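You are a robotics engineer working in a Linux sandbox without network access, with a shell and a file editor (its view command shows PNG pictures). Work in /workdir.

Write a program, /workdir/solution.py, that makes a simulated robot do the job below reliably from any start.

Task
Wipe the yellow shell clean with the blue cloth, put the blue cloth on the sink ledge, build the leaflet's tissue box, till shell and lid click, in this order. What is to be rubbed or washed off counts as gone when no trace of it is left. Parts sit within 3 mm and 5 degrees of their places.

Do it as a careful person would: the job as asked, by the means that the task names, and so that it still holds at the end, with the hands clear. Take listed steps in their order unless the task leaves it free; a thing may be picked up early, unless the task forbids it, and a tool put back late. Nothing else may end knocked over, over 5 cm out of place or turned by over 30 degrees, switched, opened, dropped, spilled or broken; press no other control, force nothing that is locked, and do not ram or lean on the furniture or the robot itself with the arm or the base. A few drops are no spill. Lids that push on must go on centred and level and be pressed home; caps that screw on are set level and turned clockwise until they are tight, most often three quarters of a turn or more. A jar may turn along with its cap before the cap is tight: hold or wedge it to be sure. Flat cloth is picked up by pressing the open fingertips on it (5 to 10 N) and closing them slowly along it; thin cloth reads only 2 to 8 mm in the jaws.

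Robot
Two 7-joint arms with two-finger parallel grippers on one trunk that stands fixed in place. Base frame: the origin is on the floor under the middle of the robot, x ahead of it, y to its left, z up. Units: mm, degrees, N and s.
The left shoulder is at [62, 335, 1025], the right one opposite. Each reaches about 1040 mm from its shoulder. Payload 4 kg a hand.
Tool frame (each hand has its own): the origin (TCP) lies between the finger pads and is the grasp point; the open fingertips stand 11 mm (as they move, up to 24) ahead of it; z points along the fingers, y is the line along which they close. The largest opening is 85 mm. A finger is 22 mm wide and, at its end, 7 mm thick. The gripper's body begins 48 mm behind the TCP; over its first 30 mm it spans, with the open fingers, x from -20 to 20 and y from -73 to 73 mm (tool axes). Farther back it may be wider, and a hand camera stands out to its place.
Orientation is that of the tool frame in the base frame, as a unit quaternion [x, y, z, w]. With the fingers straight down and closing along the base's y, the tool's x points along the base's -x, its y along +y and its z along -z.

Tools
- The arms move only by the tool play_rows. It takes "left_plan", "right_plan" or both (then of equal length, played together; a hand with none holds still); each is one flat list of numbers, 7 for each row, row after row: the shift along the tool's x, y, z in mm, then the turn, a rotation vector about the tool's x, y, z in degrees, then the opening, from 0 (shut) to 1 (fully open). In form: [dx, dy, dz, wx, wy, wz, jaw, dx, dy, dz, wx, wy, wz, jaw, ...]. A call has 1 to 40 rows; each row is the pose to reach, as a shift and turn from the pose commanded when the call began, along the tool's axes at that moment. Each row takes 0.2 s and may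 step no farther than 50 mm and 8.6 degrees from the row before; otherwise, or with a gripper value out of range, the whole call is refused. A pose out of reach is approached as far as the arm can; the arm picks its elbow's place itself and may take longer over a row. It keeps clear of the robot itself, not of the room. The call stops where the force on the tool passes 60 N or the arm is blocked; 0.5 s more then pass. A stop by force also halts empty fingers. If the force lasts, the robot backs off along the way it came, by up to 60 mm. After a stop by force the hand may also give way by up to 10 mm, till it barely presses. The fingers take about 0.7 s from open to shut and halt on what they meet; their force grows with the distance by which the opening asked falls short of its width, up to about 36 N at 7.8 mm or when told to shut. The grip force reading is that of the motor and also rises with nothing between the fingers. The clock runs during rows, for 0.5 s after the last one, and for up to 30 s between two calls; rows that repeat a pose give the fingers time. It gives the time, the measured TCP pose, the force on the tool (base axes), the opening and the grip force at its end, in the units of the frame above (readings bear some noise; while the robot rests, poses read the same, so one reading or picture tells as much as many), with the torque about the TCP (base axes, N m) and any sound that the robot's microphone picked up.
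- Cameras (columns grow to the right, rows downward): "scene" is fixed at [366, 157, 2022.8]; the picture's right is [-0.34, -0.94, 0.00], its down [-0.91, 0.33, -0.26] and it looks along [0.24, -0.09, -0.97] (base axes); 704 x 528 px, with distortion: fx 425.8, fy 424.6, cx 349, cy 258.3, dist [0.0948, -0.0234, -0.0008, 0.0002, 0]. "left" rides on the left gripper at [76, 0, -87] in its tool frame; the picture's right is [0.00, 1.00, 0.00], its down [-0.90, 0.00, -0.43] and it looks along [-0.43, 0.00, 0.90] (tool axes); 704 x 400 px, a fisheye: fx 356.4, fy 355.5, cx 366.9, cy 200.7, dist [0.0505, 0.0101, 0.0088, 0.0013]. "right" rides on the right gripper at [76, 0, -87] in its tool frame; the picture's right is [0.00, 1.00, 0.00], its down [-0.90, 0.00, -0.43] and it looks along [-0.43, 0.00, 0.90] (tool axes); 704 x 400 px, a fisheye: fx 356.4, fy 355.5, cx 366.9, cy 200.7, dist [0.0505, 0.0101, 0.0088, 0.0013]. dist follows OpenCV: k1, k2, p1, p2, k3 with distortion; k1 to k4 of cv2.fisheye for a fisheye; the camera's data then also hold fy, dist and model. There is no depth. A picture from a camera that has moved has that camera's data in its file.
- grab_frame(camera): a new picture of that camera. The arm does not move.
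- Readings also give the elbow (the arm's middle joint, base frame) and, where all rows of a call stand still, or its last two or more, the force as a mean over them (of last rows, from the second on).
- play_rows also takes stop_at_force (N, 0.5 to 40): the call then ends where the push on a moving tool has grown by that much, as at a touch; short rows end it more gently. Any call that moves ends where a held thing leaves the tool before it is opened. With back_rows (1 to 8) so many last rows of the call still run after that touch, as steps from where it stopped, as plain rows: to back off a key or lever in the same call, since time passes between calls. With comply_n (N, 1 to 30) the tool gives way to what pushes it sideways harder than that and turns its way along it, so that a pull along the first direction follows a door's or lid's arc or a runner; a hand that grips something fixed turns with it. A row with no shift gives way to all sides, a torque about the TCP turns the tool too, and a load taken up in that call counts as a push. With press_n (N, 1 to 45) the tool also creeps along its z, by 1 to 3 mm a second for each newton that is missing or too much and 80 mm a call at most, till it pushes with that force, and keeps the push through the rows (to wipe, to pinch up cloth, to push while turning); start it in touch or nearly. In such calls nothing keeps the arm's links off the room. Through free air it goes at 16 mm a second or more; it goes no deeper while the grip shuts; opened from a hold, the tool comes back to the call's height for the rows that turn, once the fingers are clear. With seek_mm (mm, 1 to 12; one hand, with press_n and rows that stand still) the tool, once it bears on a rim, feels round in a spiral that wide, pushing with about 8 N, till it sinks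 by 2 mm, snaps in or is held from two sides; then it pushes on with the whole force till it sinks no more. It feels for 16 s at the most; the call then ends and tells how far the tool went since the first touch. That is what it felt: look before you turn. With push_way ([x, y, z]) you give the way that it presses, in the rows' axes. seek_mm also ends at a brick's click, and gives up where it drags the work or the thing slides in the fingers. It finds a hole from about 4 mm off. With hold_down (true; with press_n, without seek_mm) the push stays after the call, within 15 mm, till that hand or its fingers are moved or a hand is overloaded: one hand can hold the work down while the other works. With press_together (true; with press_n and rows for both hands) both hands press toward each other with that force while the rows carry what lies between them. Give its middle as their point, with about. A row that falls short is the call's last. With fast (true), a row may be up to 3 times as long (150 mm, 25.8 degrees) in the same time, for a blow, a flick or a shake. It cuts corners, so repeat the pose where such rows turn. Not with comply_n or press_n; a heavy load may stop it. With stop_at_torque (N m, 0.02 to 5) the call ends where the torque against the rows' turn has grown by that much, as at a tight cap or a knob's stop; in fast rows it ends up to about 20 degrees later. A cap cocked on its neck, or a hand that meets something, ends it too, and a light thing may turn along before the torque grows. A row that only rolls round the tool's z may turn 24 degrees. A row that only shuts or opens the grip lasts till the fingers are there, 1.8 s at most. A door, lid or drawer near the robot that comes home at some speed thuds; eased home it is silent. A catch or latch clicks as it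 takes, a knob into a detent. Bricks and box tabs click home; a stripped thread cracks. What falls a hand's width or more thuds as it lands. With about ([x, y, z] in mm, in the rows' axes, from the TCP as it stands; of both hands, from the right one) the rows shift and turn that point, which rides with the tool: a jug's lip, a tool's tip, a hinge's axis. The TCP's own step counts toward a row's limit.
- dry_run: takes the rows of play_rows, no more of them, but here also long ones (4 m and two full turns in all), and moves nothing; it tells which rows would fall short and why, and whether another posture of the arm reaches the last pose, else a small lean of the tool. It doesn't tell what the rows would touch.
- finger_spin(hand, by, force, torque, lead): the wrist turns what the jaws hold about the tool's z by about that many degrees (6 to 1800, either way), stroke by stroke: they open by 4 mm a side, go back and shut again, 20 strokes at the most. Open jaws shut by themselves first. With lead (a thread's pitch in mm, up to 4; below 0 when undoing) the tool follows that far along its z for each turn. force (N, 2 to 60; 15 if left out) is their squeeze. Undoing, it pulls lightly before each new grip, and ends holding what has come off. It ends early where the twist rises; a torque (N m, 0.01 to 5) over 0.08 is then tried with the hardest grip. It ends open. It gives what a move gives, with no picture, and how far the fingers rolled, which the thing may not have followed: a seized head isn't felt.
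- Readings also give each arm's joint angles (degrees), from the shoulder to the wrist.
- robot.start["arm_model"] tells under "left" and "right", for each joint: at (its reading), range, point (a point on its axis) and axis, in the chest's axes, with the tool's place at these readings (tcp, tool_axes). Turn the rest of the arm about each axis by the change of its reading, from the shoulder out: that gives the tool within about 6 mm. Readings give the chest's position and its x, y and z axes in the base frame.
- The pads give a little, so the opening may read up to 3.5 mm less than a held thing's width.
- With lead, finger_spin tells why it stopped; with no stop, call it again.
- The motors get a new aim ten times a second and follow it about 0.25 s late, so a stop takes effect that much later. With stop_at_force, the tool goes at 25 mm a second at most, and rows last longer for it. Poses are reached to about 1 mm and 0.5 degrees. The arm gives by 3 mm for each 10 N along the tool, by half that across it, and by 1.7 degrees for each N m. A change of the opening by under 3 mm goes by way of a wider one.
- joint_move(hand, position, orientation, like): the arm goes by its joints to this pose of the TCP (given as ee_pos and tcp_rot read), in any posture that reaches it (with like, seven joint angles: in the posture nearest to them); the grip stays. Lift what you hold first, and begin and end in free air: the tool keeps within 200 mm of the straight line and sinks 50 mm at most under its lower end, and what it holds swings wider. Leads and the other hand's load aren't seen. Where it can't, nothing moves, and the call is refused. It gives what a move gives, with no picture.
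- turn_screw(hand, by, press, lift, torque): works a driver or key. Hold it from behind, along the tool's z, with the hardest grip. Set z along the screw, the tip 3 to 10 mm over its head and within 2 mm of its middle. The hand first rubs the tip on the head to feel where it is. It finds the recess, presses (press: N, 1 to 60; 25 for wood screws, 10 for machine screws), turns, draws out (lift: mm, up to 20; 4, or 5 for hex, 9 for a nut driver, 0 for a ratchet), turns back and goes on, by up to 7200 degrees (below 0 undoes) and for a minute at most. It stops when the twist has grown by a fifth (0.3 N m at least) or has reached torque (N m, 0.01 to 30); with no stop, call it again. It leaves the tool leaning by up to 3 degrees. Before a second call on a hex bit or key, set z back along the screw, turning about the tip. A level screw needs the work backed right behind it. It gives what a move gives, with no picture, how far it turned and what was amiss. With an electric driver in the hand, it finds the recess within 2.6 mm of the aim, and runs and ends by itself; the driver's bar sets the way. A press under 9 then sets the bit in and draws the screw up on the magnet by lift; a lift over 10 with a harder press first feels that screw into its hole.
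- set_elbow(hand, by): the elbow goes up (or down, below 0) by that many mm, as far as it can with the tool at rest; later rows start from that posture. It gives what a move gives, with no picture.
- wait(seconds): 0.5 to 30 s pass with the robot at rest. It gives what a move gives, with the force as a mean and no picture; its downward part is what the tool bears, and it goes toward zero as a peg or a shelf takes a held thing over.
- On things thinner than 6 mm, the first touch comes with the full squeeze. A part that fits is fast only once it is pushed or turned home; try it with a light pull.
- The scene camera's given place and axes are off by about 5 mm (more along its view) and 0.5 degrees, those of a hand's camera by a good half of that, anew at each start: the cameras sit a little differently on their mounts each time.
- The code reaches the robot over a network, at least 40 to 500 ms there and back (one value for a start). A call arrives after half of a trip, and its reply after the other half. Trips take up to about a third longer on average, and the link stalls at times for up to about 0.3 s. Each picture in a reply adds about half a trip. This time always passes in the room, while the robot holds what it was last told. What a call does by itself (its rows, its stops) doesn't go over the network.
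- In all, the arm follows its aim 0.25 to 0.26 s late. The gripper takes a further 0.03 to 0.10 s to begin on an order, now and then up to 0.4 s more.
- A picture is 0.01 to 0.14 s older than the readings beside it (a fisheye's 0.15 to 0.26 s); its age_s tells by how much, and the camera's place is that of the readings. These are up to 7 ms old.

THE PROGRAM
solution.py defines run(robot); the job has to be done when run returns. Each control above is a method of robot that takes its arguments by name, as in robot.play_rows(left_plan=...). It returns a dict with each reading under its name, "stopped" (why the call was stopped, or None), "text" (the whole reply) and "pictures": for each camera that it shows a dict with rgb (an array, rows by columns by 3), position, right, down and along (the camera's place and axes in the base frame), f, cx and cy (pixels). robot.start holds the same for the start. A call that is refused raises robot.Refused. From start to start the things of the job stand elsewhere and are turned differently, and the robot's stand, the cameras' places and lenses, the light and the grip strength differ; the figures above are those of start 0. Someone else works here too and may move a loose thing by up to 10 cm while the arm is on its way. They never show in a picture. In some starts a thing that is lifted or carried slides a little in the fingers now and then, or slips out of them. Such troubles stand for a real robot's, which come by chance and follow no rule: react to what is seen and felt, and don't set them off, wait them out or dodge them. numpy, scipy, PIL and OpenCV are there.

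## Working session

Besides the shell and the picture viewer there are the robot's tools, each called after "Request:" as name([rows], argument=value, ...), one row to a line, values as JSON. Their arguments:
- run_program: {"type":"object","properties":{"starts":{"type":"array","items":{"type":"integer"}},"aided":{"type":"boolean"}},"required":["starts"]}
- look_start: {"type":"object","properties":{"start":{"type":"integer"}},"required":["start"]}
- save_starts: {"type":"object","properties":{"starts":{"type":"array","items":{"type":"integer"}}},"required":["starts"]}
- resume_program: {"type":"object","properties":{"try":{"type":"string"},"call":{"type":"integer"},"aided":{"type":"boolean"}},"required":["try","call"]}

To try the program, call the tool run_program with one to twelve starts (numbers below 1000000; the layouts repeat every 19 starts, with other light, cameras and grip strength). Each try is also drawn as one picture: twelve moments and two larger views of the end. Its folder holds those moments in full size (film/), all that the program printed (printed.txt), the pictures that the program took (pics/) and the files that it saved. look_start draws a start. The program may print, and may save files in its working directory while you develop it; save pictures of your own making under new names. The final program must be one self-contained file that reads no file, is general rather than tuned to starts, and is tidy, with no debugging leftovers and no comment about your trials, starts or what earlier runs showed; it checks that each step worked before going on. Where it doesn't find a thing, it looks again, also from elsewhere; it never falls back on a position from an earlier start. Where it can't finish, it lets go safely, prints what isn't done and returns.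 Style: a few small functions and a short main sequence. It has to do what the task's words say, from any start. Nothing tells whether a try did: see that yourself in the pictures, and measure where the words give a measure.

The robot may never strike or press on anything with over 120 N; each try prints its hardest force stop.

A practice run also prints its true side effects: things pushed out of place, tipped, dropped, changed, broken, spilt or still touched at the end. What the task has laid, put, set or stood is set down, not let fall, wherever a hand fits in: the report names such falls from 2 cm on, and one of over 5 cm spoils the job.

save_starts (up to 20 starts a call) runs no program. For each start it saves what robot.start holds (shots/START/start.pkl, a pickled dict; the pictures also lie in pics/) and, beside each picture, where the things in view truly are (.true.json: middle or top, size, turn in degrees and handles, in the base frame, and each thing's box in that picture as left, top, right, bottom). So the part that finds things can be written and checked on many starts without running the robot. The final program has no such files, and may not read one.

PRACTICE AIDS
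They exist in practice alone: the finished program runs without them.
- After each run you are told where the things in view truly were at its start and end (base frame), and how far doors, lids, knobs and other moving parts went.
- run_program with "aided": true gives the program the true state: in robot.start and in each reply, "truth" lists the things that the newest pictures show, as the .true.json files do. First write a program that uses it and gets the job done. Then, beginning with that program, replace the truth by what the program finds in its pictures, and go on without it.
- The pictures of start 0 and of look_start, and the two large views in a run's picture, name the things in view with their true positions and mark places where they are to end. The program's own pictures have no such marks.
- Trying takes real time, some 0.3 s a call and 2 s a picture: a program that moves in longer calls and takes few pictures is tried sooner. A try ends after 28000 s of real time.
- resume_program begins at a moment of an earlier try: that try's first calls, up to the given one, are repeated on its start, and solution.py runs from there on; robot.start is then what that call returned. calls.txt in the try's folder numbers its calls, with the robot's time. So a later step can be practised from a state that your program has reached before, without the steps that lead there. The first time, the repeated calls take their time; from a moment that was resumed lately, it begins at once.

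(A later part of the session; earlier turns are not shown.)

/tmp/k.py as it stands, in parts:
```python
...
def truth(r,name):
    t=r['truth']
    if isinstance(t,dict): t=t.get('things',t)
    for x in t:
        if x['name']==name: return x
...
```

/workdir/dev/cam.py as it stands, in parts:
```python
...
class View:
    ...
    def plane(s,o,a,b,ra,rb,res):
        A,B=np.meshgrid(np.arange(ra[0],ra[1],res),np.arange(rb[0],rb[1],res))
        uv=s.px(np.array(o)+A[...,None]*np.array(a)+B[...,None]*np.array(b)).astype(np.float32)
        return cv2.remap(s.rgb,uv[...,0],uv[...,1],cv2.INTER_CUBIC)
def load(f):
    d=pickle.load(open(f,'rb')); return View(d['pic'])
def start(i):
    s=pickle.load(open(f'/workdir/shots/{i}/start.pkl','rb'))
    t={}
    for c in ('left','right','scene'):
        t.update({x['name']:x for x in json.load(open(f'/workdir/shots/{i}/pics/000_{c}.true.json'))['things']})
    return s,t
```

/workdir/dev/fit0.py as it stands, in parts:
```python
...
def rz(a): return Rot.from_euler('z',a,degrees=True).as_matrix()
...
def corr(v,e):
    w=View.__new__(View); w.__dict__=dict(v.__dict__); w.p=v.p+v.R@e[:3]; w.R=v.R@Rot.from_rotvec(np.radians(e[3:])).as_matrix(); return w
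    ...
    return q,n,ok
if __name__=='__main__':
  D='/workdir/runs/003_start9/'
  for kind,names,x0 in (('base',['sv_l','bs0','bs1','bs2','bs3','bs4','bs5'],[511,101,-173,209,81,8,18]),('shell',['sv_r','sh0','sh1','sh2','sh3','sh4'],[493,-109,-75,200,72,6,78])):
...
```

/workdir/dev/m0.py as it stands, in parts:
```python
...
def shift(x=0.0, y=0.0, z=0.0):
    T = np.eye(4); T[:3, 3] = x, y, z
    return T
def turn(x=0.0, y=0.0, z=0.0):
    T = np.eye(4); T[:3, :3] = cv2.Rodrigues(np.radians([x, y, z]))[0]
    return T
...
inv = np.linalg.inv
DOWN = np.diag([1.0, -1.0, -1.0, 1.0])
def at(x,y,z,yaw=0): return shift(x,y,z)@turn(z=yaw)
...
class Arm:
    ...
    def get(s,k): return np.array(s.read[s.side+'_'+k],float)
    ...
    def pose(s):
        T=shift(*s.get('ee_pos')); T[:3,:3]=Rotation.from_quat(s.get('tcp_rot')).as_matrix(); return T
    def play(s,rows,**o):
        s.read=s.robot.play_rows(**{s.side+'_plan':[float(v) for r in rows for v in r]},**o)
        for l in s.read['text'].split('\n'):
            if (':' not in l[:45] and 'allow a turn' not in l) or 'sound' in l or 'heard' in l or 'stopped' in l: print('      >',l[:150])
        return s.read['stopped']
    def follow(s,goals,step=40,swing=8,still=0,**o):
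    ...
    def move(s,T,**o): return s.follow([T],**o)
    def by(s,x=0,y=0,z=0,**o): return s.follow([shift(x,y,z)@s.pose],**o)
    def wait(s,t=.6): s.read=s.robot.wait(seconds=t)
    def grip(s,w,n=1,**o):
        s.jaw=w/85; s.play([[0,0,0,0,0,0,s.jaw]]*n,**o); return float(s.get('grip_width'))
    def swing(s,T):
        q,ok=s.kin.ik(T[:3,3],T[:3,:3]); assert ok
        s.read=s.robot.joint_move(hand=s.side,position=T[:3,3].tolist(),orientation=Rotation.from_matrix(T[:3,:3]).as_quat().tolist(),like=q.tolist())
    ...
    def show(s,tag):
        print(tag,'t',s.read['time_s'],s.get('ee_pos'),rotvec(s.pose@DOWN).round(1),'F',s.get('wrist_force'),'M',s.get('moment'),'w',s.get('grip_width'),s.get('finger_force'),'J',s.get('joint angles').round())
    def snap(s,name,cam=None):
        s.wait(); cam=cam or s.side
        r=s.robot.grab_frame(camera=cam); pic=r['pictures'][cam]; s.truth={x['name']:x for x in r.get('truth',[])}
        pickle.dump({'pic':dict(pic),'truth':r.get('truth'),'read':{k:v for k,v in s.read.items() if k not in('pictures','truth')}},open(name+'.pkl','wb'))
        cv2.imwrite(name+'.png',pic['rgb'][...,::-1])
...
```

Request:
run_program(starts=[9], aided=true)

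```text
start 9: the program ran to its end; ended at 64 s after 35 calls; force stops 0; side effects: slim shell is still touched; blue cloth is still touched; picture: runs/005_start9/film.png
truly, at the start (base frame, mm): blue cloth middle [394.0, -403.0, 856.0], its own corners [[345.0, -290.0, 851.0], [347.0, -308.0, 860.0], [361.0, -293.0, 857.0], [359.0, -298.0, 855.0]], 27% lying open; yellow shell middle [493.0, -109.0, 889.0], turned -75.0 degrees; sink ledge top [387.0, -435.0, 850.0], turned -90.0 degrees; green box base middle [511.0, 101.0, 859.0], turned -173.0 degrees; slim tissue pack middle [457.0, 253.0, 876.0], turned 76.0 degrees; steel press frame middle [410.0, 490.0, 880.0], turned -90.0 degrees; green divider middle [465.0, 363.0, 894.0], turned -90.0 degrees; toothpick pot middle [623.0, -159.0, 897.0], turned -17.0 degrees; quilted lid middle [508.0, 490.0, 879.0], turned -90.0 degrees
truly, at the end (base frame, mm): blue cloth middle [431.0, -138.0, 962.0], its own corners [[443.0, -111.0, 888.0], [432.0, -117.0, 911.0], [446.0, -102.0, 909.0], [443.0, -117.0, 905.0]], 10% lying open; yellow shell middle [493.0, -109.0, 889.0], turned -75.0 degrees; sink ledge top [387.0, -435.0, 850.0], turned -90.0 degrees; green box base middle [511.0, 101.0, 859.0], turned -173.0 degrees; slim tissue pack middle [457.0, 253.0, 876.0], turned 76.0 degrees; steel press frame middle [410.0, 490.0, 880.0], turned -90.0 degrees; green divider middle [465.0, 363.0, 894.0], turned -90.0 degrees; toothpick pot middle [623.0, -159.0, 897.0], turned -17.0 degrees; quilted lid middle [508.0, 490.0, 879.0], turned -90.0 degrees; tissue box middle [942.0, -132.0, 903.0], turned -90.0 degrees; opened tissue pack middle [942.0, -132.0, 887.0], turned -90.0 degrees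; tissue middle [942.0, -129.0, 955.0], its own corners [[916.0, -61.0, 929.0], [945.0, -167.0, 927.0], [934.0, -184.0, 1025.0], [955.0, -64.0, 972.0]], 24% lying open; tissue box lid middle [942.0, -132.0, 954.0], turned -90.0 degrees; tissue box leaflet middle [850.0, 194.0, 983.0], turned -89.0 degrees
3.8 J [-29. -22. -57. 145.  39.  -3. -61.]
[ 14.84726572 -99.85513136 147.98809053] wall 179.47573971748352
      > right hand out of reach, approached as far as the arm can: row 1 (row 1: joint 4 at its end (1 is at the shoulder); short by 12.0 mm and 0.0 degrees)
      > right joints allow a turn about the tool's z of: [230.0, -280.0]
wiped t 52.9 [ 383.1 -152.3 1011.5] [  6.3 -50.7  12.9] F [-0.8 -0.6 -0.1] M [ 0.01  0.   -0.12] w 8.9 34.2 J [-30. -22. -59. 145.  39.  -4. -61.]
  L t 54.0 [525.7 -98.1 911.3] [  0.1   0.4 105. ] F [ 0.9 -0.1  0.3] M [ 0.   -0.04  0.  ] w 3.0 29.1 J [  43.   51.    2.   52.   -2.   77. -146.]
[ 13.70202479 -98.72004404 146.38809053] wall 193.26584386825562
      > right hand out of reach, approached as far as the arm can: row 1 (row 1: joint 4 at its end (1 is at the shoulder); short by 37.0 mm and 2.0 degrees)
      > right joints allow a turn about the tool's z of: [230.0, -280.0]
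{'name': 'yellow shell', 'centre': [493.0, -109.0, 889.0], 'size': [200.0, 72.0, 78.0], 'yaw': -75.0, 'tilt': 0, 'foot_top_z': [850.0, 928.0]}
      > right hand out of reach, approached as far as the arm can: row 1 (row 1: joint 4 at its end (1 is at the shoulder); short by 35.0 mm and 1.0 degrees)
      > right joints allow a turn about the tool's z of: [230.0, -280.0]
      > right hand out of reach, approached as far as the arm can: row 3 (row 3: joint 4 at its end (1 is at the shoulder); short by 5.0 mm and 1.0 degrees)
      > right joints allow a turn about the tool's z of: [220.0, -160.0]
      > right hand out of reach, approached as far as the arm can: row 1 (row 1: joint 4 at its end (1 is at the shoulder); short by 10.0 mm and 0.0 degrees)
      > right joints allow a turn about the tool's z of: [100.0, -280.0]
wiped t 60.5 [ 388.8 -145.9  998.8] [  6.2 -50.2  12.7] F [ 0.7  0.  -1. ] M [ 0.01  0.02 -0.14] w 8.9 34.1 J [-45. -27. -67. 145.  66. -13. -88.]
  L t 61.7 [525.6 -98.1 911.3] [  0.3   0.3 105. ] F [-0.6 -0.2 -0.4] M [-0.14 -0.09  0.03] w 3.0 28.8 J [  43.   51.    2.   52.   -2.   77. -146.]
[  9.06030468 -91.69422513 133.52286755] wall 244.6749415397644
      > right hand out of reach, approached as far as the arm can: row 1 (row 1: joint 4 at its end (1 is at the shoulder); short by 35.0 mm and 2.0 degrees)
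      > right joints allow a turn about the tool's z of: [220.0, -140.0]
{'name': 'yellow shell', 'centre': [493.0, -109.0, 889.0], 'size': [200.0, 72.0, 78.0], 'yaw': -75.0, 'tilt': 0, 'foot_top_z': [850.0, 928.0]}
```

```bash
cd /workdir/runs/005*; python3 ../../dev/mont.py w0.png w1.png w1l.png w1s.png w2.png w3.png -g 1.3 -o /workdir/v/a.png
```

```text
(no output)
```

View /workdir/v/a.png

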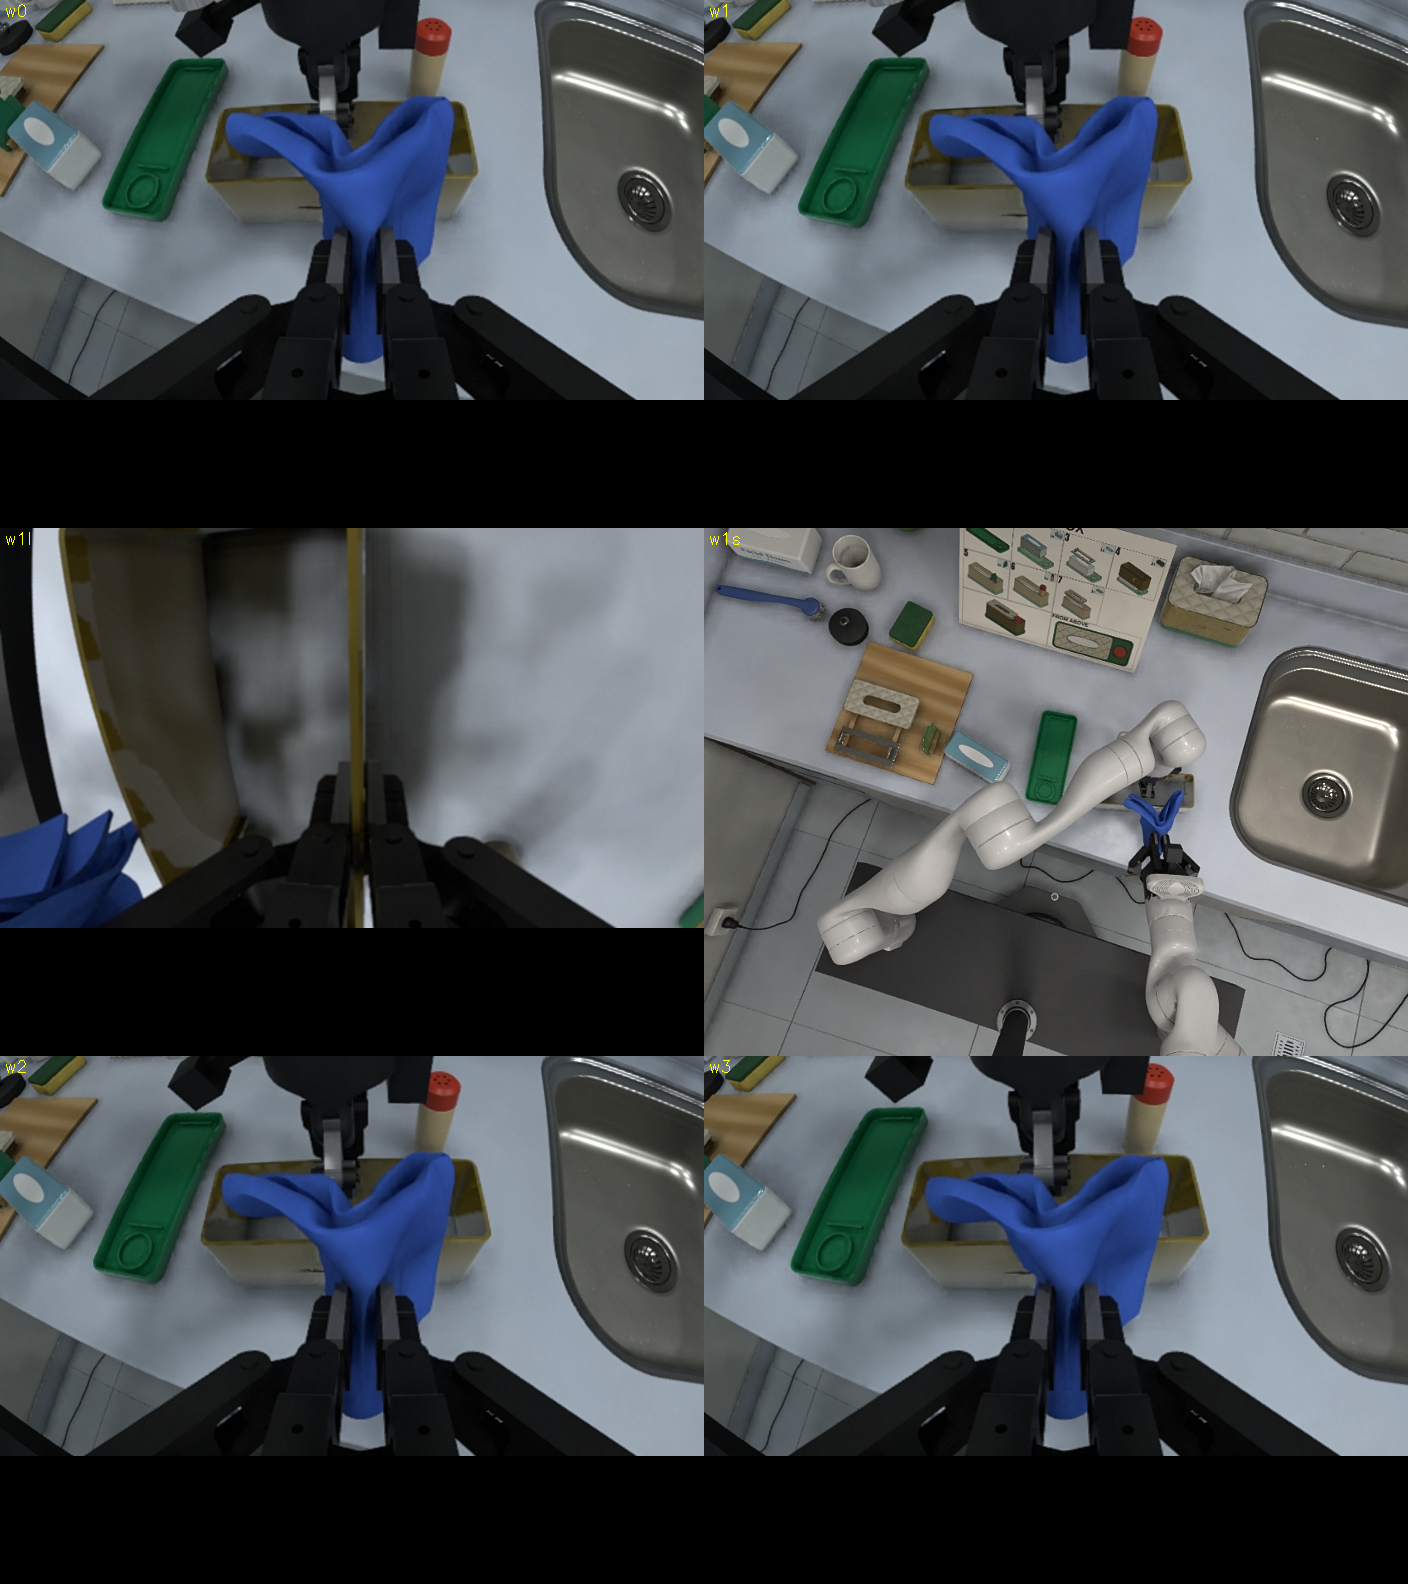

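```bash
cd /workdir/dev && sed -i "s/if ':' not in l\[:45\] or/if (':' not in l[:45] and 'allow a turn' not in l) or/" m0.py && cat > e5.py <<'EOF'
def run(robot):
    L,R=Arm(robot,'left'),Arm(robot,'right'); t0=time.time()
    T={x['name']:x for x in robot.start['truth']}
    c=T['yellow shell']; S=at(*c['centre'][:2],850,c['yaw']); C=T['blue cloth']['centre']
    air=c['centre'][1]<-50
    R.swing(at(C[0],C[1],1050)@DOWN)
    g=shift(0,34.7,58)@DOWN; G=S@g
    L.swing(shift(z=110)@G); L.grip(24); L.move(shift(z=50)@G,still=2); L.move(G,step=10); L.show('at'); L.grip(0); L.show('pinch')
    R.grip(51); R.move(at(C[0],C[1],895)@DOWN); R.by(z=-45,step=3,stop_at_force=3); R.show('touch')
    R.play([[0,0,0,0,0,0,j] for j in np.r_[.6,.6,np.linspace(.6,0,10),0,0]],press_n=8); R.jaw=0; R.show('cloth')
    R.by(z=190,step=30); print('wall',time.time()-t0)
    if air:
        L.by(z=110,step=25); S=shift(520,0,1050)@turn(x=-55)@shift(0,36,-39); L.move(S@g); L.show('air'); L.snap('l0')
        def W(x,z,gap): return S@shift(x,-36-gap,z)@turn(x=90)@turn(z=90)@DOWN@shift(z=-24)
        R.move(shift(z=30)@W(0,38,130)); R.move(W(0,38,120))
    else:
        def W(x,z,gap,tilt=60): return S@shift(x,-36-gap,z)@turn(x=tilt)@turn(z=90)@DOWN@shift(z=-24)
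        R.move(W(0,160,120)); R.move(W(0,45,110),step=25)
    R.snap('w0'); R.show('ready')
    R.move(W(0,38,35),step=15)
    R.move(W(0,38,-5),step=4,stop_at_force=5); R.wait(); R.show('touch'); R.snap('w1'); R.snap('w1s','scene')
    q=(inv(S)@R.pose@shift(z=24))[:3,3]; print(q,'wall',time.time()-t0); gap=-36-q[1]
    n=(R.pose[:3,:3].T@S[:3,1]).tolist()
    for k in range(2):
        q=(inv(S)@R.pose@shift(z=24))[:3,3]; gap=-36-q[1]
        R.follow([W(x,z,gap) for x,z in ((-50,38),(-50,26),(50,26),(50,46),(-50,46),(0,38))],step=15,press_n=6,push_way=n); R.show('wiped'); L.wait(); L.show('  L')
        print((inv(S)@R.pose@shift(z=24))[:3,3],'wall',time.time()-t0)
        R.move(W(0,38,110)); R.move(W(80,38,130)); R.snap('w%d'%(k+2)); print(R.truth.get('yellow shell'))
        if k==0: R.move(W(0,38,110)); R.move(W(0,38,35),step=15); R.move(W(0,38,-5),step=4,stop_at_force=5)
    R.snap('l1','left')
EOF
cat m0.py kin.py e5.py > ../solution.py
```

```text
(no output)
```

Request:
run_program(starts=[9,10], aided=true)

```text
start 9: the program ran to its end; ended at 78 s after 43 calls; force stops 0; side effects: slim shell is still touched; blue cloth is still touched; picture: runs/006_start9/film.png
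truly, at the start (base frame, mm): blue cloth middle [394.0, -403.0, 856.0], its own corners [[345.0, -290.0, 851.0], [347.0, -308.0, 860.0], [361.0, -293.0, 857.0], [359.0, -298.0, 855.0]], 27% lying open; yellow shell middle [493.0, -109.0, 889.0], turned -75.0 degrees; sink ledge top [387.0, -435.0, 850.0], turned -90.0 degrees; green box base middle [511.0, 101.0, 859.0], turned -173.0 degrees; slim tissue pack middle [457.0, 253.0, 876.0], turned 76.0 degrees; steel press frame middle [410.0, 490.0, 880.0], turned -90.0 degrees; green divider middle [465.0, 363.0, 894.0], turned -90.0 degrees; toothpick pot middle [623.0, -159.0, 897.0], turned -17.0 degrees; quilted lid middle [508.0, 490.0, 879.0], turned -90.0 degrees
truly, at the end (base frame, mm): blue cloth middle [604.0, -58.0, 1123.0], its own corners [[599.0, -52.0, 1041.0], [583.0, -76.0, 1074.0], [578.0, -59.0, 1066.0], [595.0, -61.0, 1060.0]], 10% lying open; yellow shell middle [520.0, 21.0, 1013.0], turned 0.0 degrees; sink ledge top [387.0, -435.0, 850.0], turned -90.0 degrees; green box base middle [511.0, 101.0, 859.0], turned -173.0 degrees; slim tissue pack middle [457.0, 253.0, 876.0], turned 76.0 degrees; steel press frame middle [410.0, 490.0, 880.0], turned -90.0 degrees; green divider middle [465.0, 363.0, 894.0], turned -90.0 degrees; toothpick pot middle [623.0, -159.0, 897.0], turned -17.0 degrees; quilted lid middle [508.0, 490.0, 879.0], turned -90.0 degrees; tissue box leaflet middle [850.0, 194.0, 983.0], turned -89.0 degrees; tissue middle [942.0, -129.0, 955.0], its own corners [[916.0, -61.0, 929.0], [945.0, -167.0, 927.0], [934.0, -184.0, 1025.0], [955.0, -64.0, 972.0]], 24% lying open; tissue box lid middle [942.0, -132.0, 954.0], turned -90.0 degrees; pine parts board middle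 [510.0, 455.0, 861.0], turned -90.0 degrees; tissue box middle [942.0, -132.0, 903.0], turned -90.0 degrees; opened tissue pack middle [942.0, -132.0, 887.0], turned -90.0 degrees
 [-0.1 -0.2 -0.8] M [0.01 0.01 0.05] w 23.6 0.1 J [42. 51. -1. 52.  1. 76. 32.]
pinch t 19.1 [526.1 -98.5 907.3] [  0.   -0.2 -74.9] F [-0.5 -0.2  0. ] M [ 0.04  0.04 -0.03] w 2.6 29.1 J [42. 51. -1. 52.  1. 76. 32.]
      > stopped in row 8 (right hand): the force on the tool changed by as much as was asked; the commanded pose now lies on the row's line, as far along as t
touch t 23.9 [ 394.2 -402.5  878.6] [ 0.1 -0.1  0. ] F [-0.1  0.1  1.4] M [-0.02  0.    0.03] w 51.4 0.2 J [-14.  19.  -2. 120.   0.  41.  12.]
cloth t 28.4 [ 394.8 -403.4  880.8] [-0.1 -0.2  0.2] F [-0.3 -1.1  7.5] M [-0.02  0.01  0.  ] w 8.8 32.7 J [-14.  18.  -1. 120.   1.  42.  12.]
wall 71.80338549613953
air t 35.1 [ 517.9   57.7 1002.9] [-55.    0.1   0.2] F [-0.2  0.3 -1.7] M [ 0.02 -0.02  0.  ] w 2.6 28.6 J [ -6.  32. -13.  99. -58.  61.  31.]
ready t 41.6 [ 523.   -81.7 1167.7] [ 27.6 -27.6  86.9] F [ 1.2  0.5 -0.1] M [-0.02  0.05 -0.09] w 8.4 30.3 J [ -4.  23. -20.  67. -27.  82.  78.]
      > stopped in row 8 (right hand): the force on the tool changed by as much as was asked; the commanded pose now lies on the row's line, as far along as t
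touch t 46.9 [ 517.2  -26.7 1083. ] [ 27.3 -27.2  87.1] F [-0.2 -1.6  0.9] M [-0.02  0.   -0.11] w 8.0 30.0 J [  2.  25. -21.  79. -26.  66.  78.]
[ -2.84255498 -54.34666551  35.98093554] wall 190.80253911018372
wiped t 55.3 [ 519.   -19.6 1074.3] [ 27.6 -27.6  86.6] F [-1.4 -3.8  4.5] M [ 0.01  0.08 -0.09] w 8.0 29.9 J [  2.  26. -22.  80. -26.  64.  78.]
  L t 56.5 [ 519.1   61.8 1000. ] [-54.4   0.1   0.7] F [-0.3  5.1 -5. ] M [ 0.06 -0.02  0.02] w 2.6 29.2 J [ -6.  32. -12.  99. -58.  61.  30.]
[ -0.95891824 -43.14772101  36.97878302] wall 252.76894688606262
{'name': 'yellow shell', 'centre': [520.0, 19.0, 1015.0], 'size': [200.0, 72.0, 78.0], 'yaw': 0.0, 'tilt': 54, 'foot_top_z': [962.0, 1068.0]}
      > stopped in row 9 (right hand): the force on the tool changed by as much as was asked; the commanded pose now lies on the row's line, as far along as t
wiped t 71.2 [ 518.1  -18.1 1074.2] [ 27.5 -27.2  87.2] F [-1.4 -4.   4.5] M [-0.03  0.04 -0.12] w 8.0 29.9 J [  1.  27. -24.  80. -24.  64.  77.]
  L t 72.4 [520.   63.3 998.1] [-54.    0.1   1.1] F [-0.6  4.7 -5.5] M [0.11 0.02 0.  ] w 3.1 28.8 J [ -6.  32. -12.  99. -57.  61.  30.]
[ -1.99529954 -42.20544155  38.01042757] wall 353.8706133365631
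{'name': 'yellow shell', 'centre': [520.0, 21.0, 1013.0], 'size': [200.0, 72.0, 78.0], 'yaw': 0.0, 'tilt': 54, 'foot_top_z': [959.0, 1066.0]}

start 10: the program ran to its end; ended at 91 s after 39 calls; force stops 0; side effects: slim shell is still touched; blue cloth is still touched; picture: runs/006_start10/film.png
truly, at the start (base frame, mm): blue cloth middle [494.0, -453.0, 856.0], its own corners [[445.0, -340.0, 851.0], [447.0, -358.0, 860.0], [461.0, -343.0, 857.0], [459.0, -348.0, 855.0]], 27% lying open; yellow shell middle [495.0, -4.0, 889.0], turned -86.0 degrees; sink ledge top [487.0, -485.0, 850.0], turned -90.0 degrees; green box base middle [675.0, -60.0, 859.0], turned -137.0 degrees; slim tissue pack middle [690.0, 150.0, 876.0], turned 64.0 degrees; steel press frame middle [492.0, 419.0, 880.0], turned -87.0 degrees; green divider middle [554.0, 295.0, 894.0], turned -87.0 degrees; toothpick pot middle [559.0, -233.0, 897.0], turned -78.0 degrees; quilted lid middle [590.0, 425.0, 879.0], turned -87.0 degrees; pine parts board middle [594.0, 390.0, 861.0], turned -87.0 degrees
truly, at the end (base frame, mm): blue cloth middle [364.0, -48.0, 871.0], its own corners [[393.0, -23.0, 789.0], [369.0, -17.0, 813.0], [383.0, -2.0, 813.0], [387.0, -25.0, 808.0]], 10% lying open; yellow shell middle [498.0, -3.0, 889.0], turned -86.0 degrees; sink ledge top [487.0, -485.0, 850.0], turned -90.0 degrees; green box base middle [675.0, -60.0, 859.0], turned -137.0 degrees; slim tissue pack middle [690.0, 150.0, 876.0], turned 64.0 degrees; steel press frame middle [492.0, 419.0, 880.0], turned -87.0 degrees; green divider middle [554.0, 295.0, 894.0], turned -87.0 degrees; toothpick pot middle [559.0, -233.0, 897.0], turned -78.0 degrees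; quilted lid middle [590.0, 425.0, 879.0], turned -87.0 degrees; pine parts board middle [594.0, 390.0, 861.0], turned -87.0 degrees
0.4 J [-17.  30.  -1. 100.   1.  50.  16.]
cloth t 36.1 [ 495.5 -455.2  881.6] [ 0.  -0.3  0.2] F [-0.2  1.3  7.5] M [ 0.05 -0.04  0.04] w 9.0 28.4 J [-17.  30.  -1. 100.   0.  50.  16.]
wall 77.56748938560486
ready t 49.8 [332.6 -17.4 907.1] [  2.  -60.    3.7] F [-0.6  0.  -0.1] M [0.03 0.02 0.02] w 9.0 28.9 J [ -74.  -37. -151.  135.   92.   42. -168.]
      > stopped in row 8 (right hand): the force on the tool changed by as much as was asked; the commanded pose now lies on the row's line, as far along as t
touch t 57.3 [422.5  -7.  900.7] [  2.2 -60.3   3.4] F [-1.8 -0.3 -1.2] M [0.   0.01 0.01] w 9.0 28.0 J [ -89.  -40. -150.  130.  111.   38. -174.]
[ -2.09738109 -51.68089214  38.81713091] wall 215.88096928596497
      > right hand out of reach, approached as far as the arm can: row 12 (row 12: joint 3, 7 at its end (1 is at the shoulder); short by 9.0 mm and 0.0 degre
wiped t 65.2 [430.5 -48.7 889. ] [  1.7 -59.4   3.7] F [-5.3  0.6 -0.3] M [0.06 0.04 0.02] w 9.0 28.7 J [-113.  -37. -175.  137.  118.   54. -176.]
  L t 66.8 [532.9   2.9 908.9] [  0.3  -0.3 -85.4] F [ 4.8  3.1 -0.9] M [ 0.04 -0.05  0.1 ] w 3.5 23.8 J [34. 42. -2. 70.  2. 68. 50.]
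[ 40.21240913 -46.80812939  26.77524745] wall 257.92108964920044
      > right hand out of reach, approached as far as the arm can: row 1 (row 1: joint 3, 7 at its end (1 is at the shoulder); short by 12.0 mm and 0.0 degree
{'name': 'yellow shell', 'centre': [496.0, -3.0, 889.0], 'size': [200.0, 72.0, 78.0], 'yaw': -86.0, 'tilt': 0, 'foot_top_z': [850.0, 928.0]}
      > stopped in row 9 (right hand): the force on the tool changed by as much as was asked; the commanded pose now lies on the row's line, as far along as t
      > right hand out of reach, approached as far as the arm can: row 12 (row 12: joint 3, 7 at its end (1 is at the shoulder); short by 9.0 mm and 0.0 degre
wiped t 81.3 [432.7 -48.1 889.7] [  1.8 -59.9   3.7] F [-3.7 -1.3 -0.3] M [0.   0.02 0.  ] w 9.0 29.0 J [-113.  -38. -175.  137.  119.   55. -176.]
  L t 82.9 [535.    3.8 909.1] [  0.5  -0.6 -85.2] F [4.  3.1 0.2] M [-0.01 -0.01  0.09] w 2.9 23.9 J [34. 42. -2. 70.  2. 67. 50.]
[ 39.72939202 -44.46254136  27.66113756] wall 355.88692331314087
      > right hand out of reach, approached as far as the arm can: row 2 (row 2: joint 3, 7 at its end (1 is at the shoulder); short by 21.0 mm and 1.0 degree
{'name': 'yellow shell', 'centre': [498.0, -3.0, 889.0], 'size': [200.0, 72.0, 78.0], 'yaw': -86.0, 'tilt': 0, 'foot_top_z': [850.0, 928.0]}
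```

```bash
cd /workdir/runs; ls; for d in 006_start9 006_start10; do cut -c1-170 $d/printed.txt | grep -v "allow a turn"; done; python3 ../dev/mont.py 006_start9/w{0,1,2,3}.png 006_start10/w{0,1,2,3}.png -g 1.3 -o /workdir/v/a.png
```

```text
002_start0
003_start9
004_start11
004_start15
004_start9
005_start9
006_start10
006_start9
at t 17.9 [526.6 -99.  907. ] [  0.   -0.2 -74.9] F [-0.1 -0.2 -0.8] M [0.01 0.01 0.05] w 23.6 0.1 J [42. 51. -1. 52.  1. 76. 32.]
pinch t 19.1 [526.1 -98.5 907.3] [  0.   -0.2 -74.9] F [-0.5 -0.2  0. ] M [ 0.04  0.04 -0.03] w 2.6 29.1 J [42. 51. -1. 52.  1. 76. 32.]
      > stopped in row 8 (right hand): the force on the tool changed by as much as was asked; the commanded pose now lies on the row's line, as far along as t
touch t 23.9 [ 394.2 -402.5  878.6] [ 0.1 -0.1  0. ] F [-0.1  0.1  1.4] M [-0.02  0.    0.03] w 51.4 0.2 J [-14.  19.  -2. 120.   0.  41.  12.]
cloth t 28.4 [ 394.8 -403.4  880.8] [-0.1 -0.2  0.2] F [-0.3 -1.1  7.5] M [-0.02  0.01  0.  ] w 8.8 32.7 J [-14.  18.  -1. 120.   1.  42.  12.]
wall 71.80338549613953
air t 35.1 [ 517.9   57.7 1002.9] [-55.    0.1   0.2] F [-0.2  0.3 -1.7] M [ 0.02 -0.02  0.  ] w 2.6 28.6 J [ -6.  32. -13.  99. -58.  61.  31.]
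ready t 41.6 [ 523.   -81.7 1167.7] [ 27.6 -27.6  86.9] F [ 1.2  0.5 -0.1] M [-0.02  0.05 -0.09] w 8.4 30.3 J [ -4.  23. -20.  67. -27.  82.  78.]
      > stopped in row 8 (right hand): the force on the tool changed by as much as was asked; the commanded pose now lies on the row's line, as far along as t
touch t 46.9 [ 517.2  -26.7 1083. ] [ 27.3 -27.2  87.1] F [-0.2 -1.6  0.9] M [-0.02  0.   -0.11] w 8.0 30.0 J [  2.  25. -21.  79. -26.  66.  78.]
[ -2.84255498 -54.34666551  35.98093554] wall 190.80253911018372
wiped t 55.3 [ 519.   -19.6 1074.3] [ 27.6 -27.6  86.6] F [-1.4 -3.8  4.5] M [ 0.01  0.08 -0.09] w 8.0 29.9 J [  2.  26. -22.  80. -26.  64.  78.]
  L t 56.5 [ 519.1   61.8 1000. ] [-54.4   0.1   0.7] F [-0.3  5.1 -5. ] M [ 0.06 -0.02  0.02] w 2.6 29.2 J [ -6.  32. -12.  99. -58.  61.  30.]
[ -0.95891824 -43.14772101  36.97878302] wall 252.76894688606262
{'name': 'yellow shell', 'centre': [520.0, 19.0, 1015.0], 'size': [200.0, 72.0, 78.0], 'yaw': 0.0, 'tilt': 54, 'foot_top_z': [962.0, 1068.0]}
      > stopped in row 9 (right hand): the force on the tool changed by as much as was asked; the commanded pose now lies on the row's line, as far along as t
wiped t 71.2 [ 518.1  -18.1 1074.2] [ 27.5 -27.2  87.2] F [-1.4 -4.   4.5] M [-0.03  0.04 -0.12] w 8.0 29.9 J [  1.  27. -24.  80. -24.  64.  77.]
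  L t 72.4 [520.   63.3 998.1] [-54.    0.1   1.1] F [-0.6  4.7 -5.5] M [0.11 0.02 0.  ] w 3.1 28.8 J [ -6.  32. -12.  99. -57.  61.  30.]
[ -1.99529954 -42.20544155  38.01042757] wall 353.8706133365631
{'name': 'yellow shell', 'centre': [520.0, 21.0, 1013.0], 'size': [200.0, 72.0, 78.0], 'yaw': 0.0, 'tilt': 54, 'foot_top_z': [959.0, 1066.0]}
at t 23.6 [527.7  -0.5 909. ] [ -0.3   0.1 -85.9] F [-0.2  0.1 -0.6] M [0.01 0.03 0.04] w 23.9 0.1 J [34. 42. -2. 70.  1. 68. 50.]
pinch t 25.2 [527.6  -0.5 908.8] [ -0.3   0.1 -85.9] F [-0.6  0.   1.4] M [ 0.19  0.02 -0.01] w 3.0 24.2 J [34. 42. -2. 70.  2. 68. 50.]
      > stopped in row 8 (right hand): the force on the tool changed by as much as was asked; the commanded pose now lies on the row's line, as far along as t
touch t 31.1 [ 494.9 -454.1  878.4] [-0.1  0.   0.1] F [-0.1 -0.3  3.1] M [ 0.01 -0.03 -0.02] w 51.0 0.4 J [-17.  30.  -1. 100.   1.  50.  16.]
cloth t 36.1 [ 495.5 -455.2  881.6] [ 0.  -0.3  0.2] F [-0.2  1.3  7.5] M [ 0.05 -0.04  0.04] w 9.0 28.4 J [-17.  30.  -1. 100.   0.  50.  16.]
wall 77.56748938560486
ready t 49.8 [332.6 -17.4 907.1] [  2.  -60.    3.7] F [-0.6  0.  -0.1] M [0.03 0.02 0.02] w 9.0 28.9 J [ -74.  -37. -151.  135.   92.   42. -168.]
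      > stopped in row 8 (right hand): the force on the tool changed by as much as was asked; the commanded pose now lies on the row's line, as far along as t
touch t 57.3 [422.5  -7.  900.7] [  2.2 -60.3   3.4] F [-1.8 -0.3 -1.2] M [0.   0.01 0.01] w 9.0 28.0 J [ -89.  -40. -150.  130.  111.   38. -174.]
[ -2.09738109 -51.68089214  38.81713091] wall 215.88096928596497
      > right hand out of reach, approached as far as the arm can: row 12 (row 12: joint 3, 7 at its end (1 is at the shoulder); short by 9.0 mm and 0.0 degre
wiped t 65.2 [430.5 -48.7 889. ] [  1.7 -59.4   3.7] F [-5.3  0.6 -0.3] M [0.06 0.04 0.02] w 9.0 28.7 J [-113.  -37. -175.  137.  118.   54. -176.]
  L t 66.8 [532.9   2.9 908.9] [  0.3  -0.3 -85.4] F [ 4.8  3.1 -0.9] M [ 0.04 -0.05  0.1 ] w 3.5 23.8 J [34. 42. -2. 70.  2. 68. 50.]
[ 40.21240913 -46.80812939  26.77524745] wall 257.92108964920044
      > right hand out of reach, approached as far as the arm can: row 1 (row 1: joint 3, 7 at its end (1 is at the shoulder); short by 12.0 mm and 0.0 degree
{'name': 'yellow shell', 'centre': [496.0, -3.0, 889.0], 'size': [200.0, 72.0, 78.0], 'yaw': -86.0, 'tilt': 0, 'foot_top_z': [850.0, 928.0]}
      > stopped in row 9 (right hand): the force on the tool changed by as much as was asked; the commanded pose now lies on the row's line, as far along as t
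      > right hand out of reach, approached as far as the arm can: row 12 (row 12: joint 3, 7 at its end (1 is at the shoulder); short by 9.0 mm and 0.0 degre
wiped t 81.3 [432.7 -48.1 889.7] [  1.8 -59.9   3.7] F [-3.7 -1.3 -0.3] M [0.   0.02 0.  ] w 9.0 29.0 J [-113.  -38. -175.  137.  119.   55. -176.]
  L t 82.9 [535.    3.8 909.1] [  0.5  -0.6 -85.2] F [4.  3.1 0.2] M [-0.01 -0.01  0.09] w 2.9 23.9 J [34. 42. -2. 70.  2. 67. 50.]
[ 39.72939202 -44.46254136  27.66113756] wall 355.88692331314087
      > right hand out of reach, approached as far as the arm can: row 2 (row 2: joint 3, 7 at its end (1 is at the shoulder); short by 21.0 mm and 1.0 degree
{'name': 'yellow shell', 'centre': [498.0, -3.0, 889.0], 'size': [200.0, 72.0, 78.0], 'yaw': -86.0, 'tilt': 0, 'foot_top_z': [850.0, 928.0]}
```

View /workdir/v/a.png

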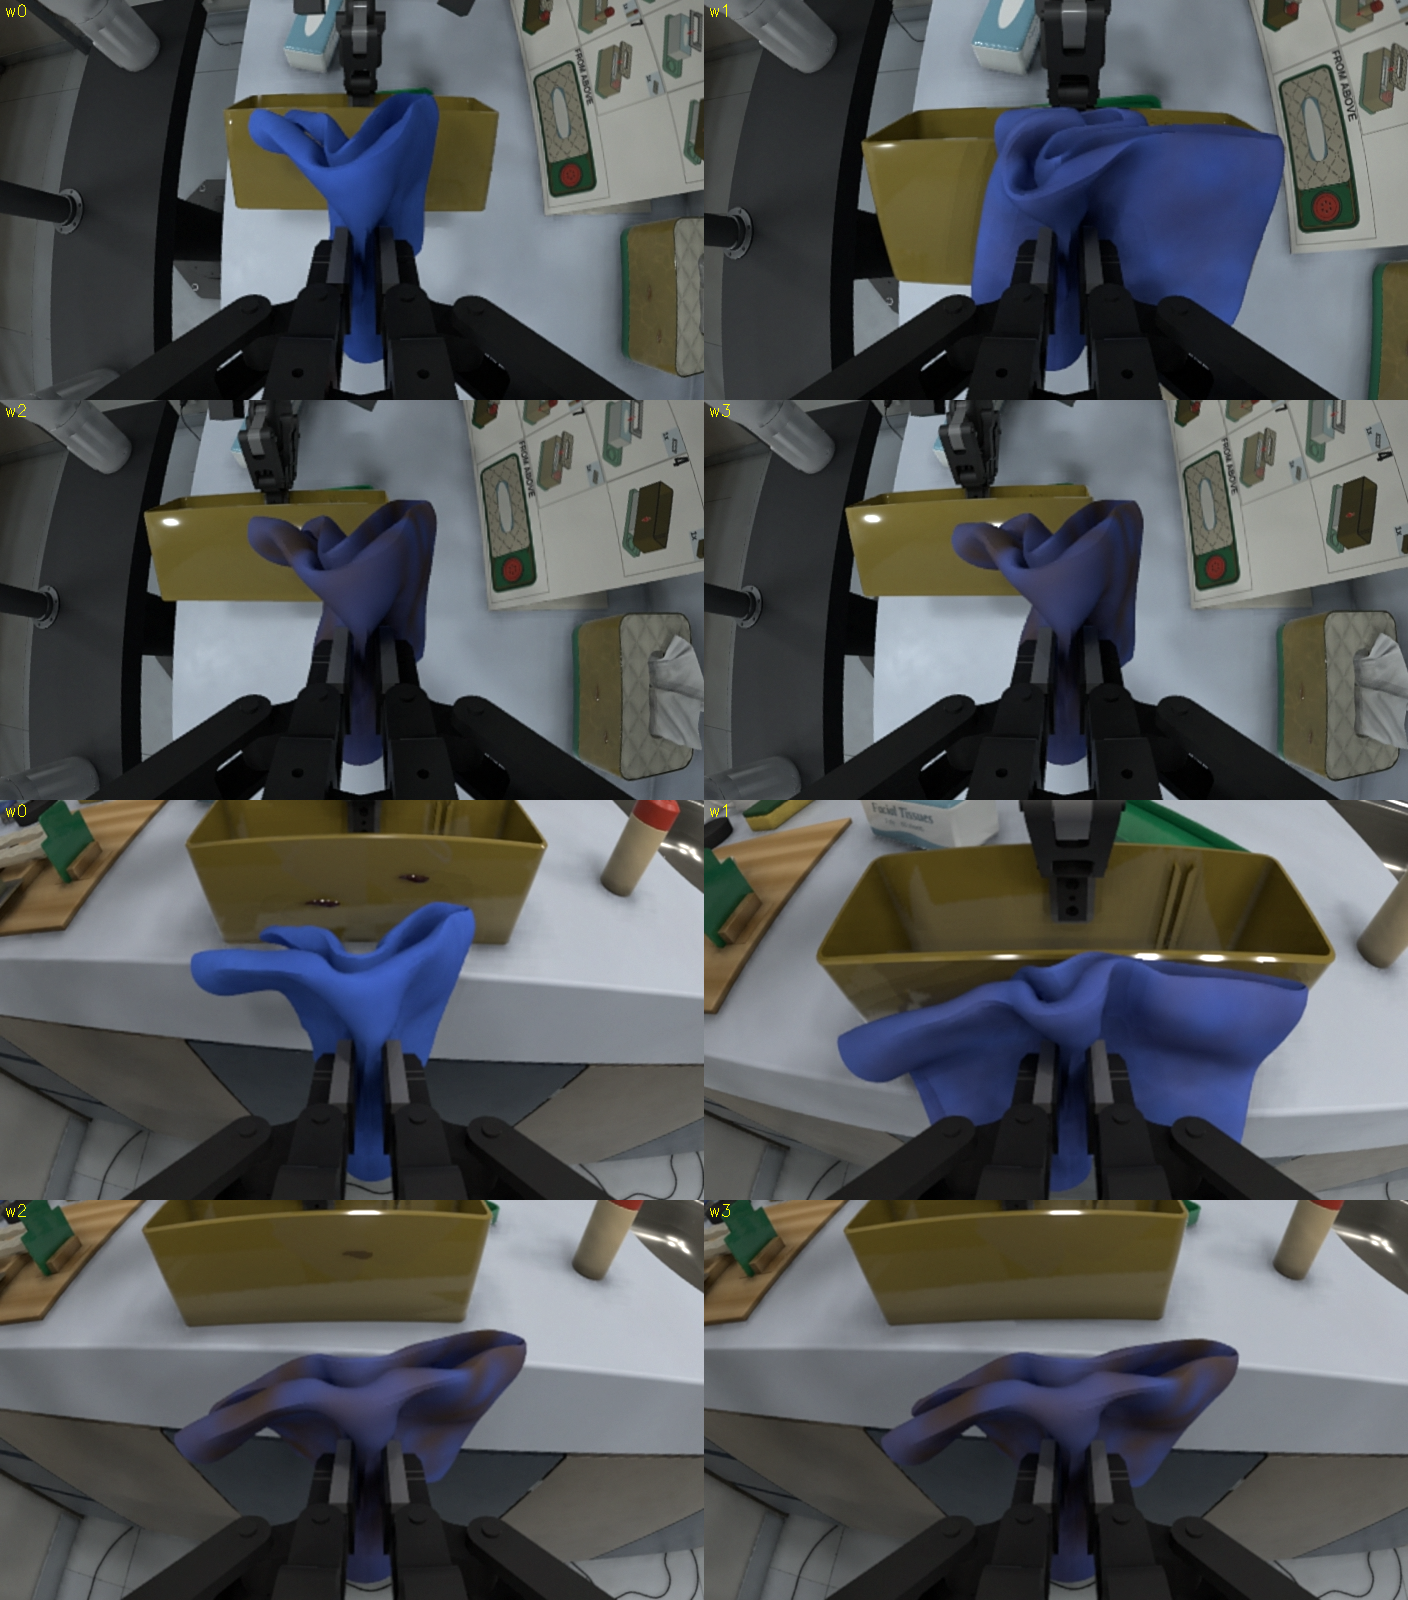

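```bash
cd /workdir/dev && cat > ov.py <<'EOF'
from fit0 import *
D='/workdir/runs/003_start9/'
E=np.array([1.85,1.52,-1.82,.07,.26,-.6])
def ortho(name,o,a,b,ra,rb,res,e=E,D=D,g=1.4):
    v=corr(load(D+name+'.pkl'),e)
    o=v.plane(o,a,-np.array(b,float),ra,rb,res)[...,::-1].copy()
    o=np.clip(o*g,0,255).astype(np.uint8)
    for a in range(-200,200,10):
        if ra[0]<=a<ra[1]:
            cv2.line(o,(round((a-ra[0])/res),0),(round((a-ra[0])/res),8),(0,0,255)); cv2.putText(o,str(a),(round((a-ra[0])/res)-8,20),0,0.35,(0,0,255))
        if rb[0]<=a<rb[1]:
            cv2.line(o,(0,round((a-rb[0])/res)),(8,round((a-rb[0])/res)),(0,0,255)); cv2.putText(o,str(-a),(10,round((a-rb[0])/res)+3),0,0.35,(0,0,255))
    return o
if __name__=='__main__':
  X,Y,Z=np.eye(3)
  o=[ortho('fr0',[410,490,875],-Y,X,(-85,85),(-45,45),.25),ortho('ld0',[508,490,884],-Y,X,(-85,85),(-45,45),.25),
   ortho('pk0',[457,253,901],rz(76)[:,0],rz(76)[:,1],(-85,85),(-45,45),.25),ortho('dv0',[465,361.5,894],X,Z,(-85,85),(-45,45),.25),
   ortho('ld1',[544,490,879],Y,Z,(-85,85),(-45,45),.25),ortho('sh3',[493,-109,922],rz(-75)[:,0],rz(-75)[:,1],(-60,110),(-45,45),.25,np.array([.8,3.8,-12,.05,.28,-.8]))]
  cv2.imwrite('../v/a.png',np.vstack([np.hstack(o[i:i+2]) for i in (0,2,4)]))
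EOF
python3 ov.py
```

```text
(no output)
```

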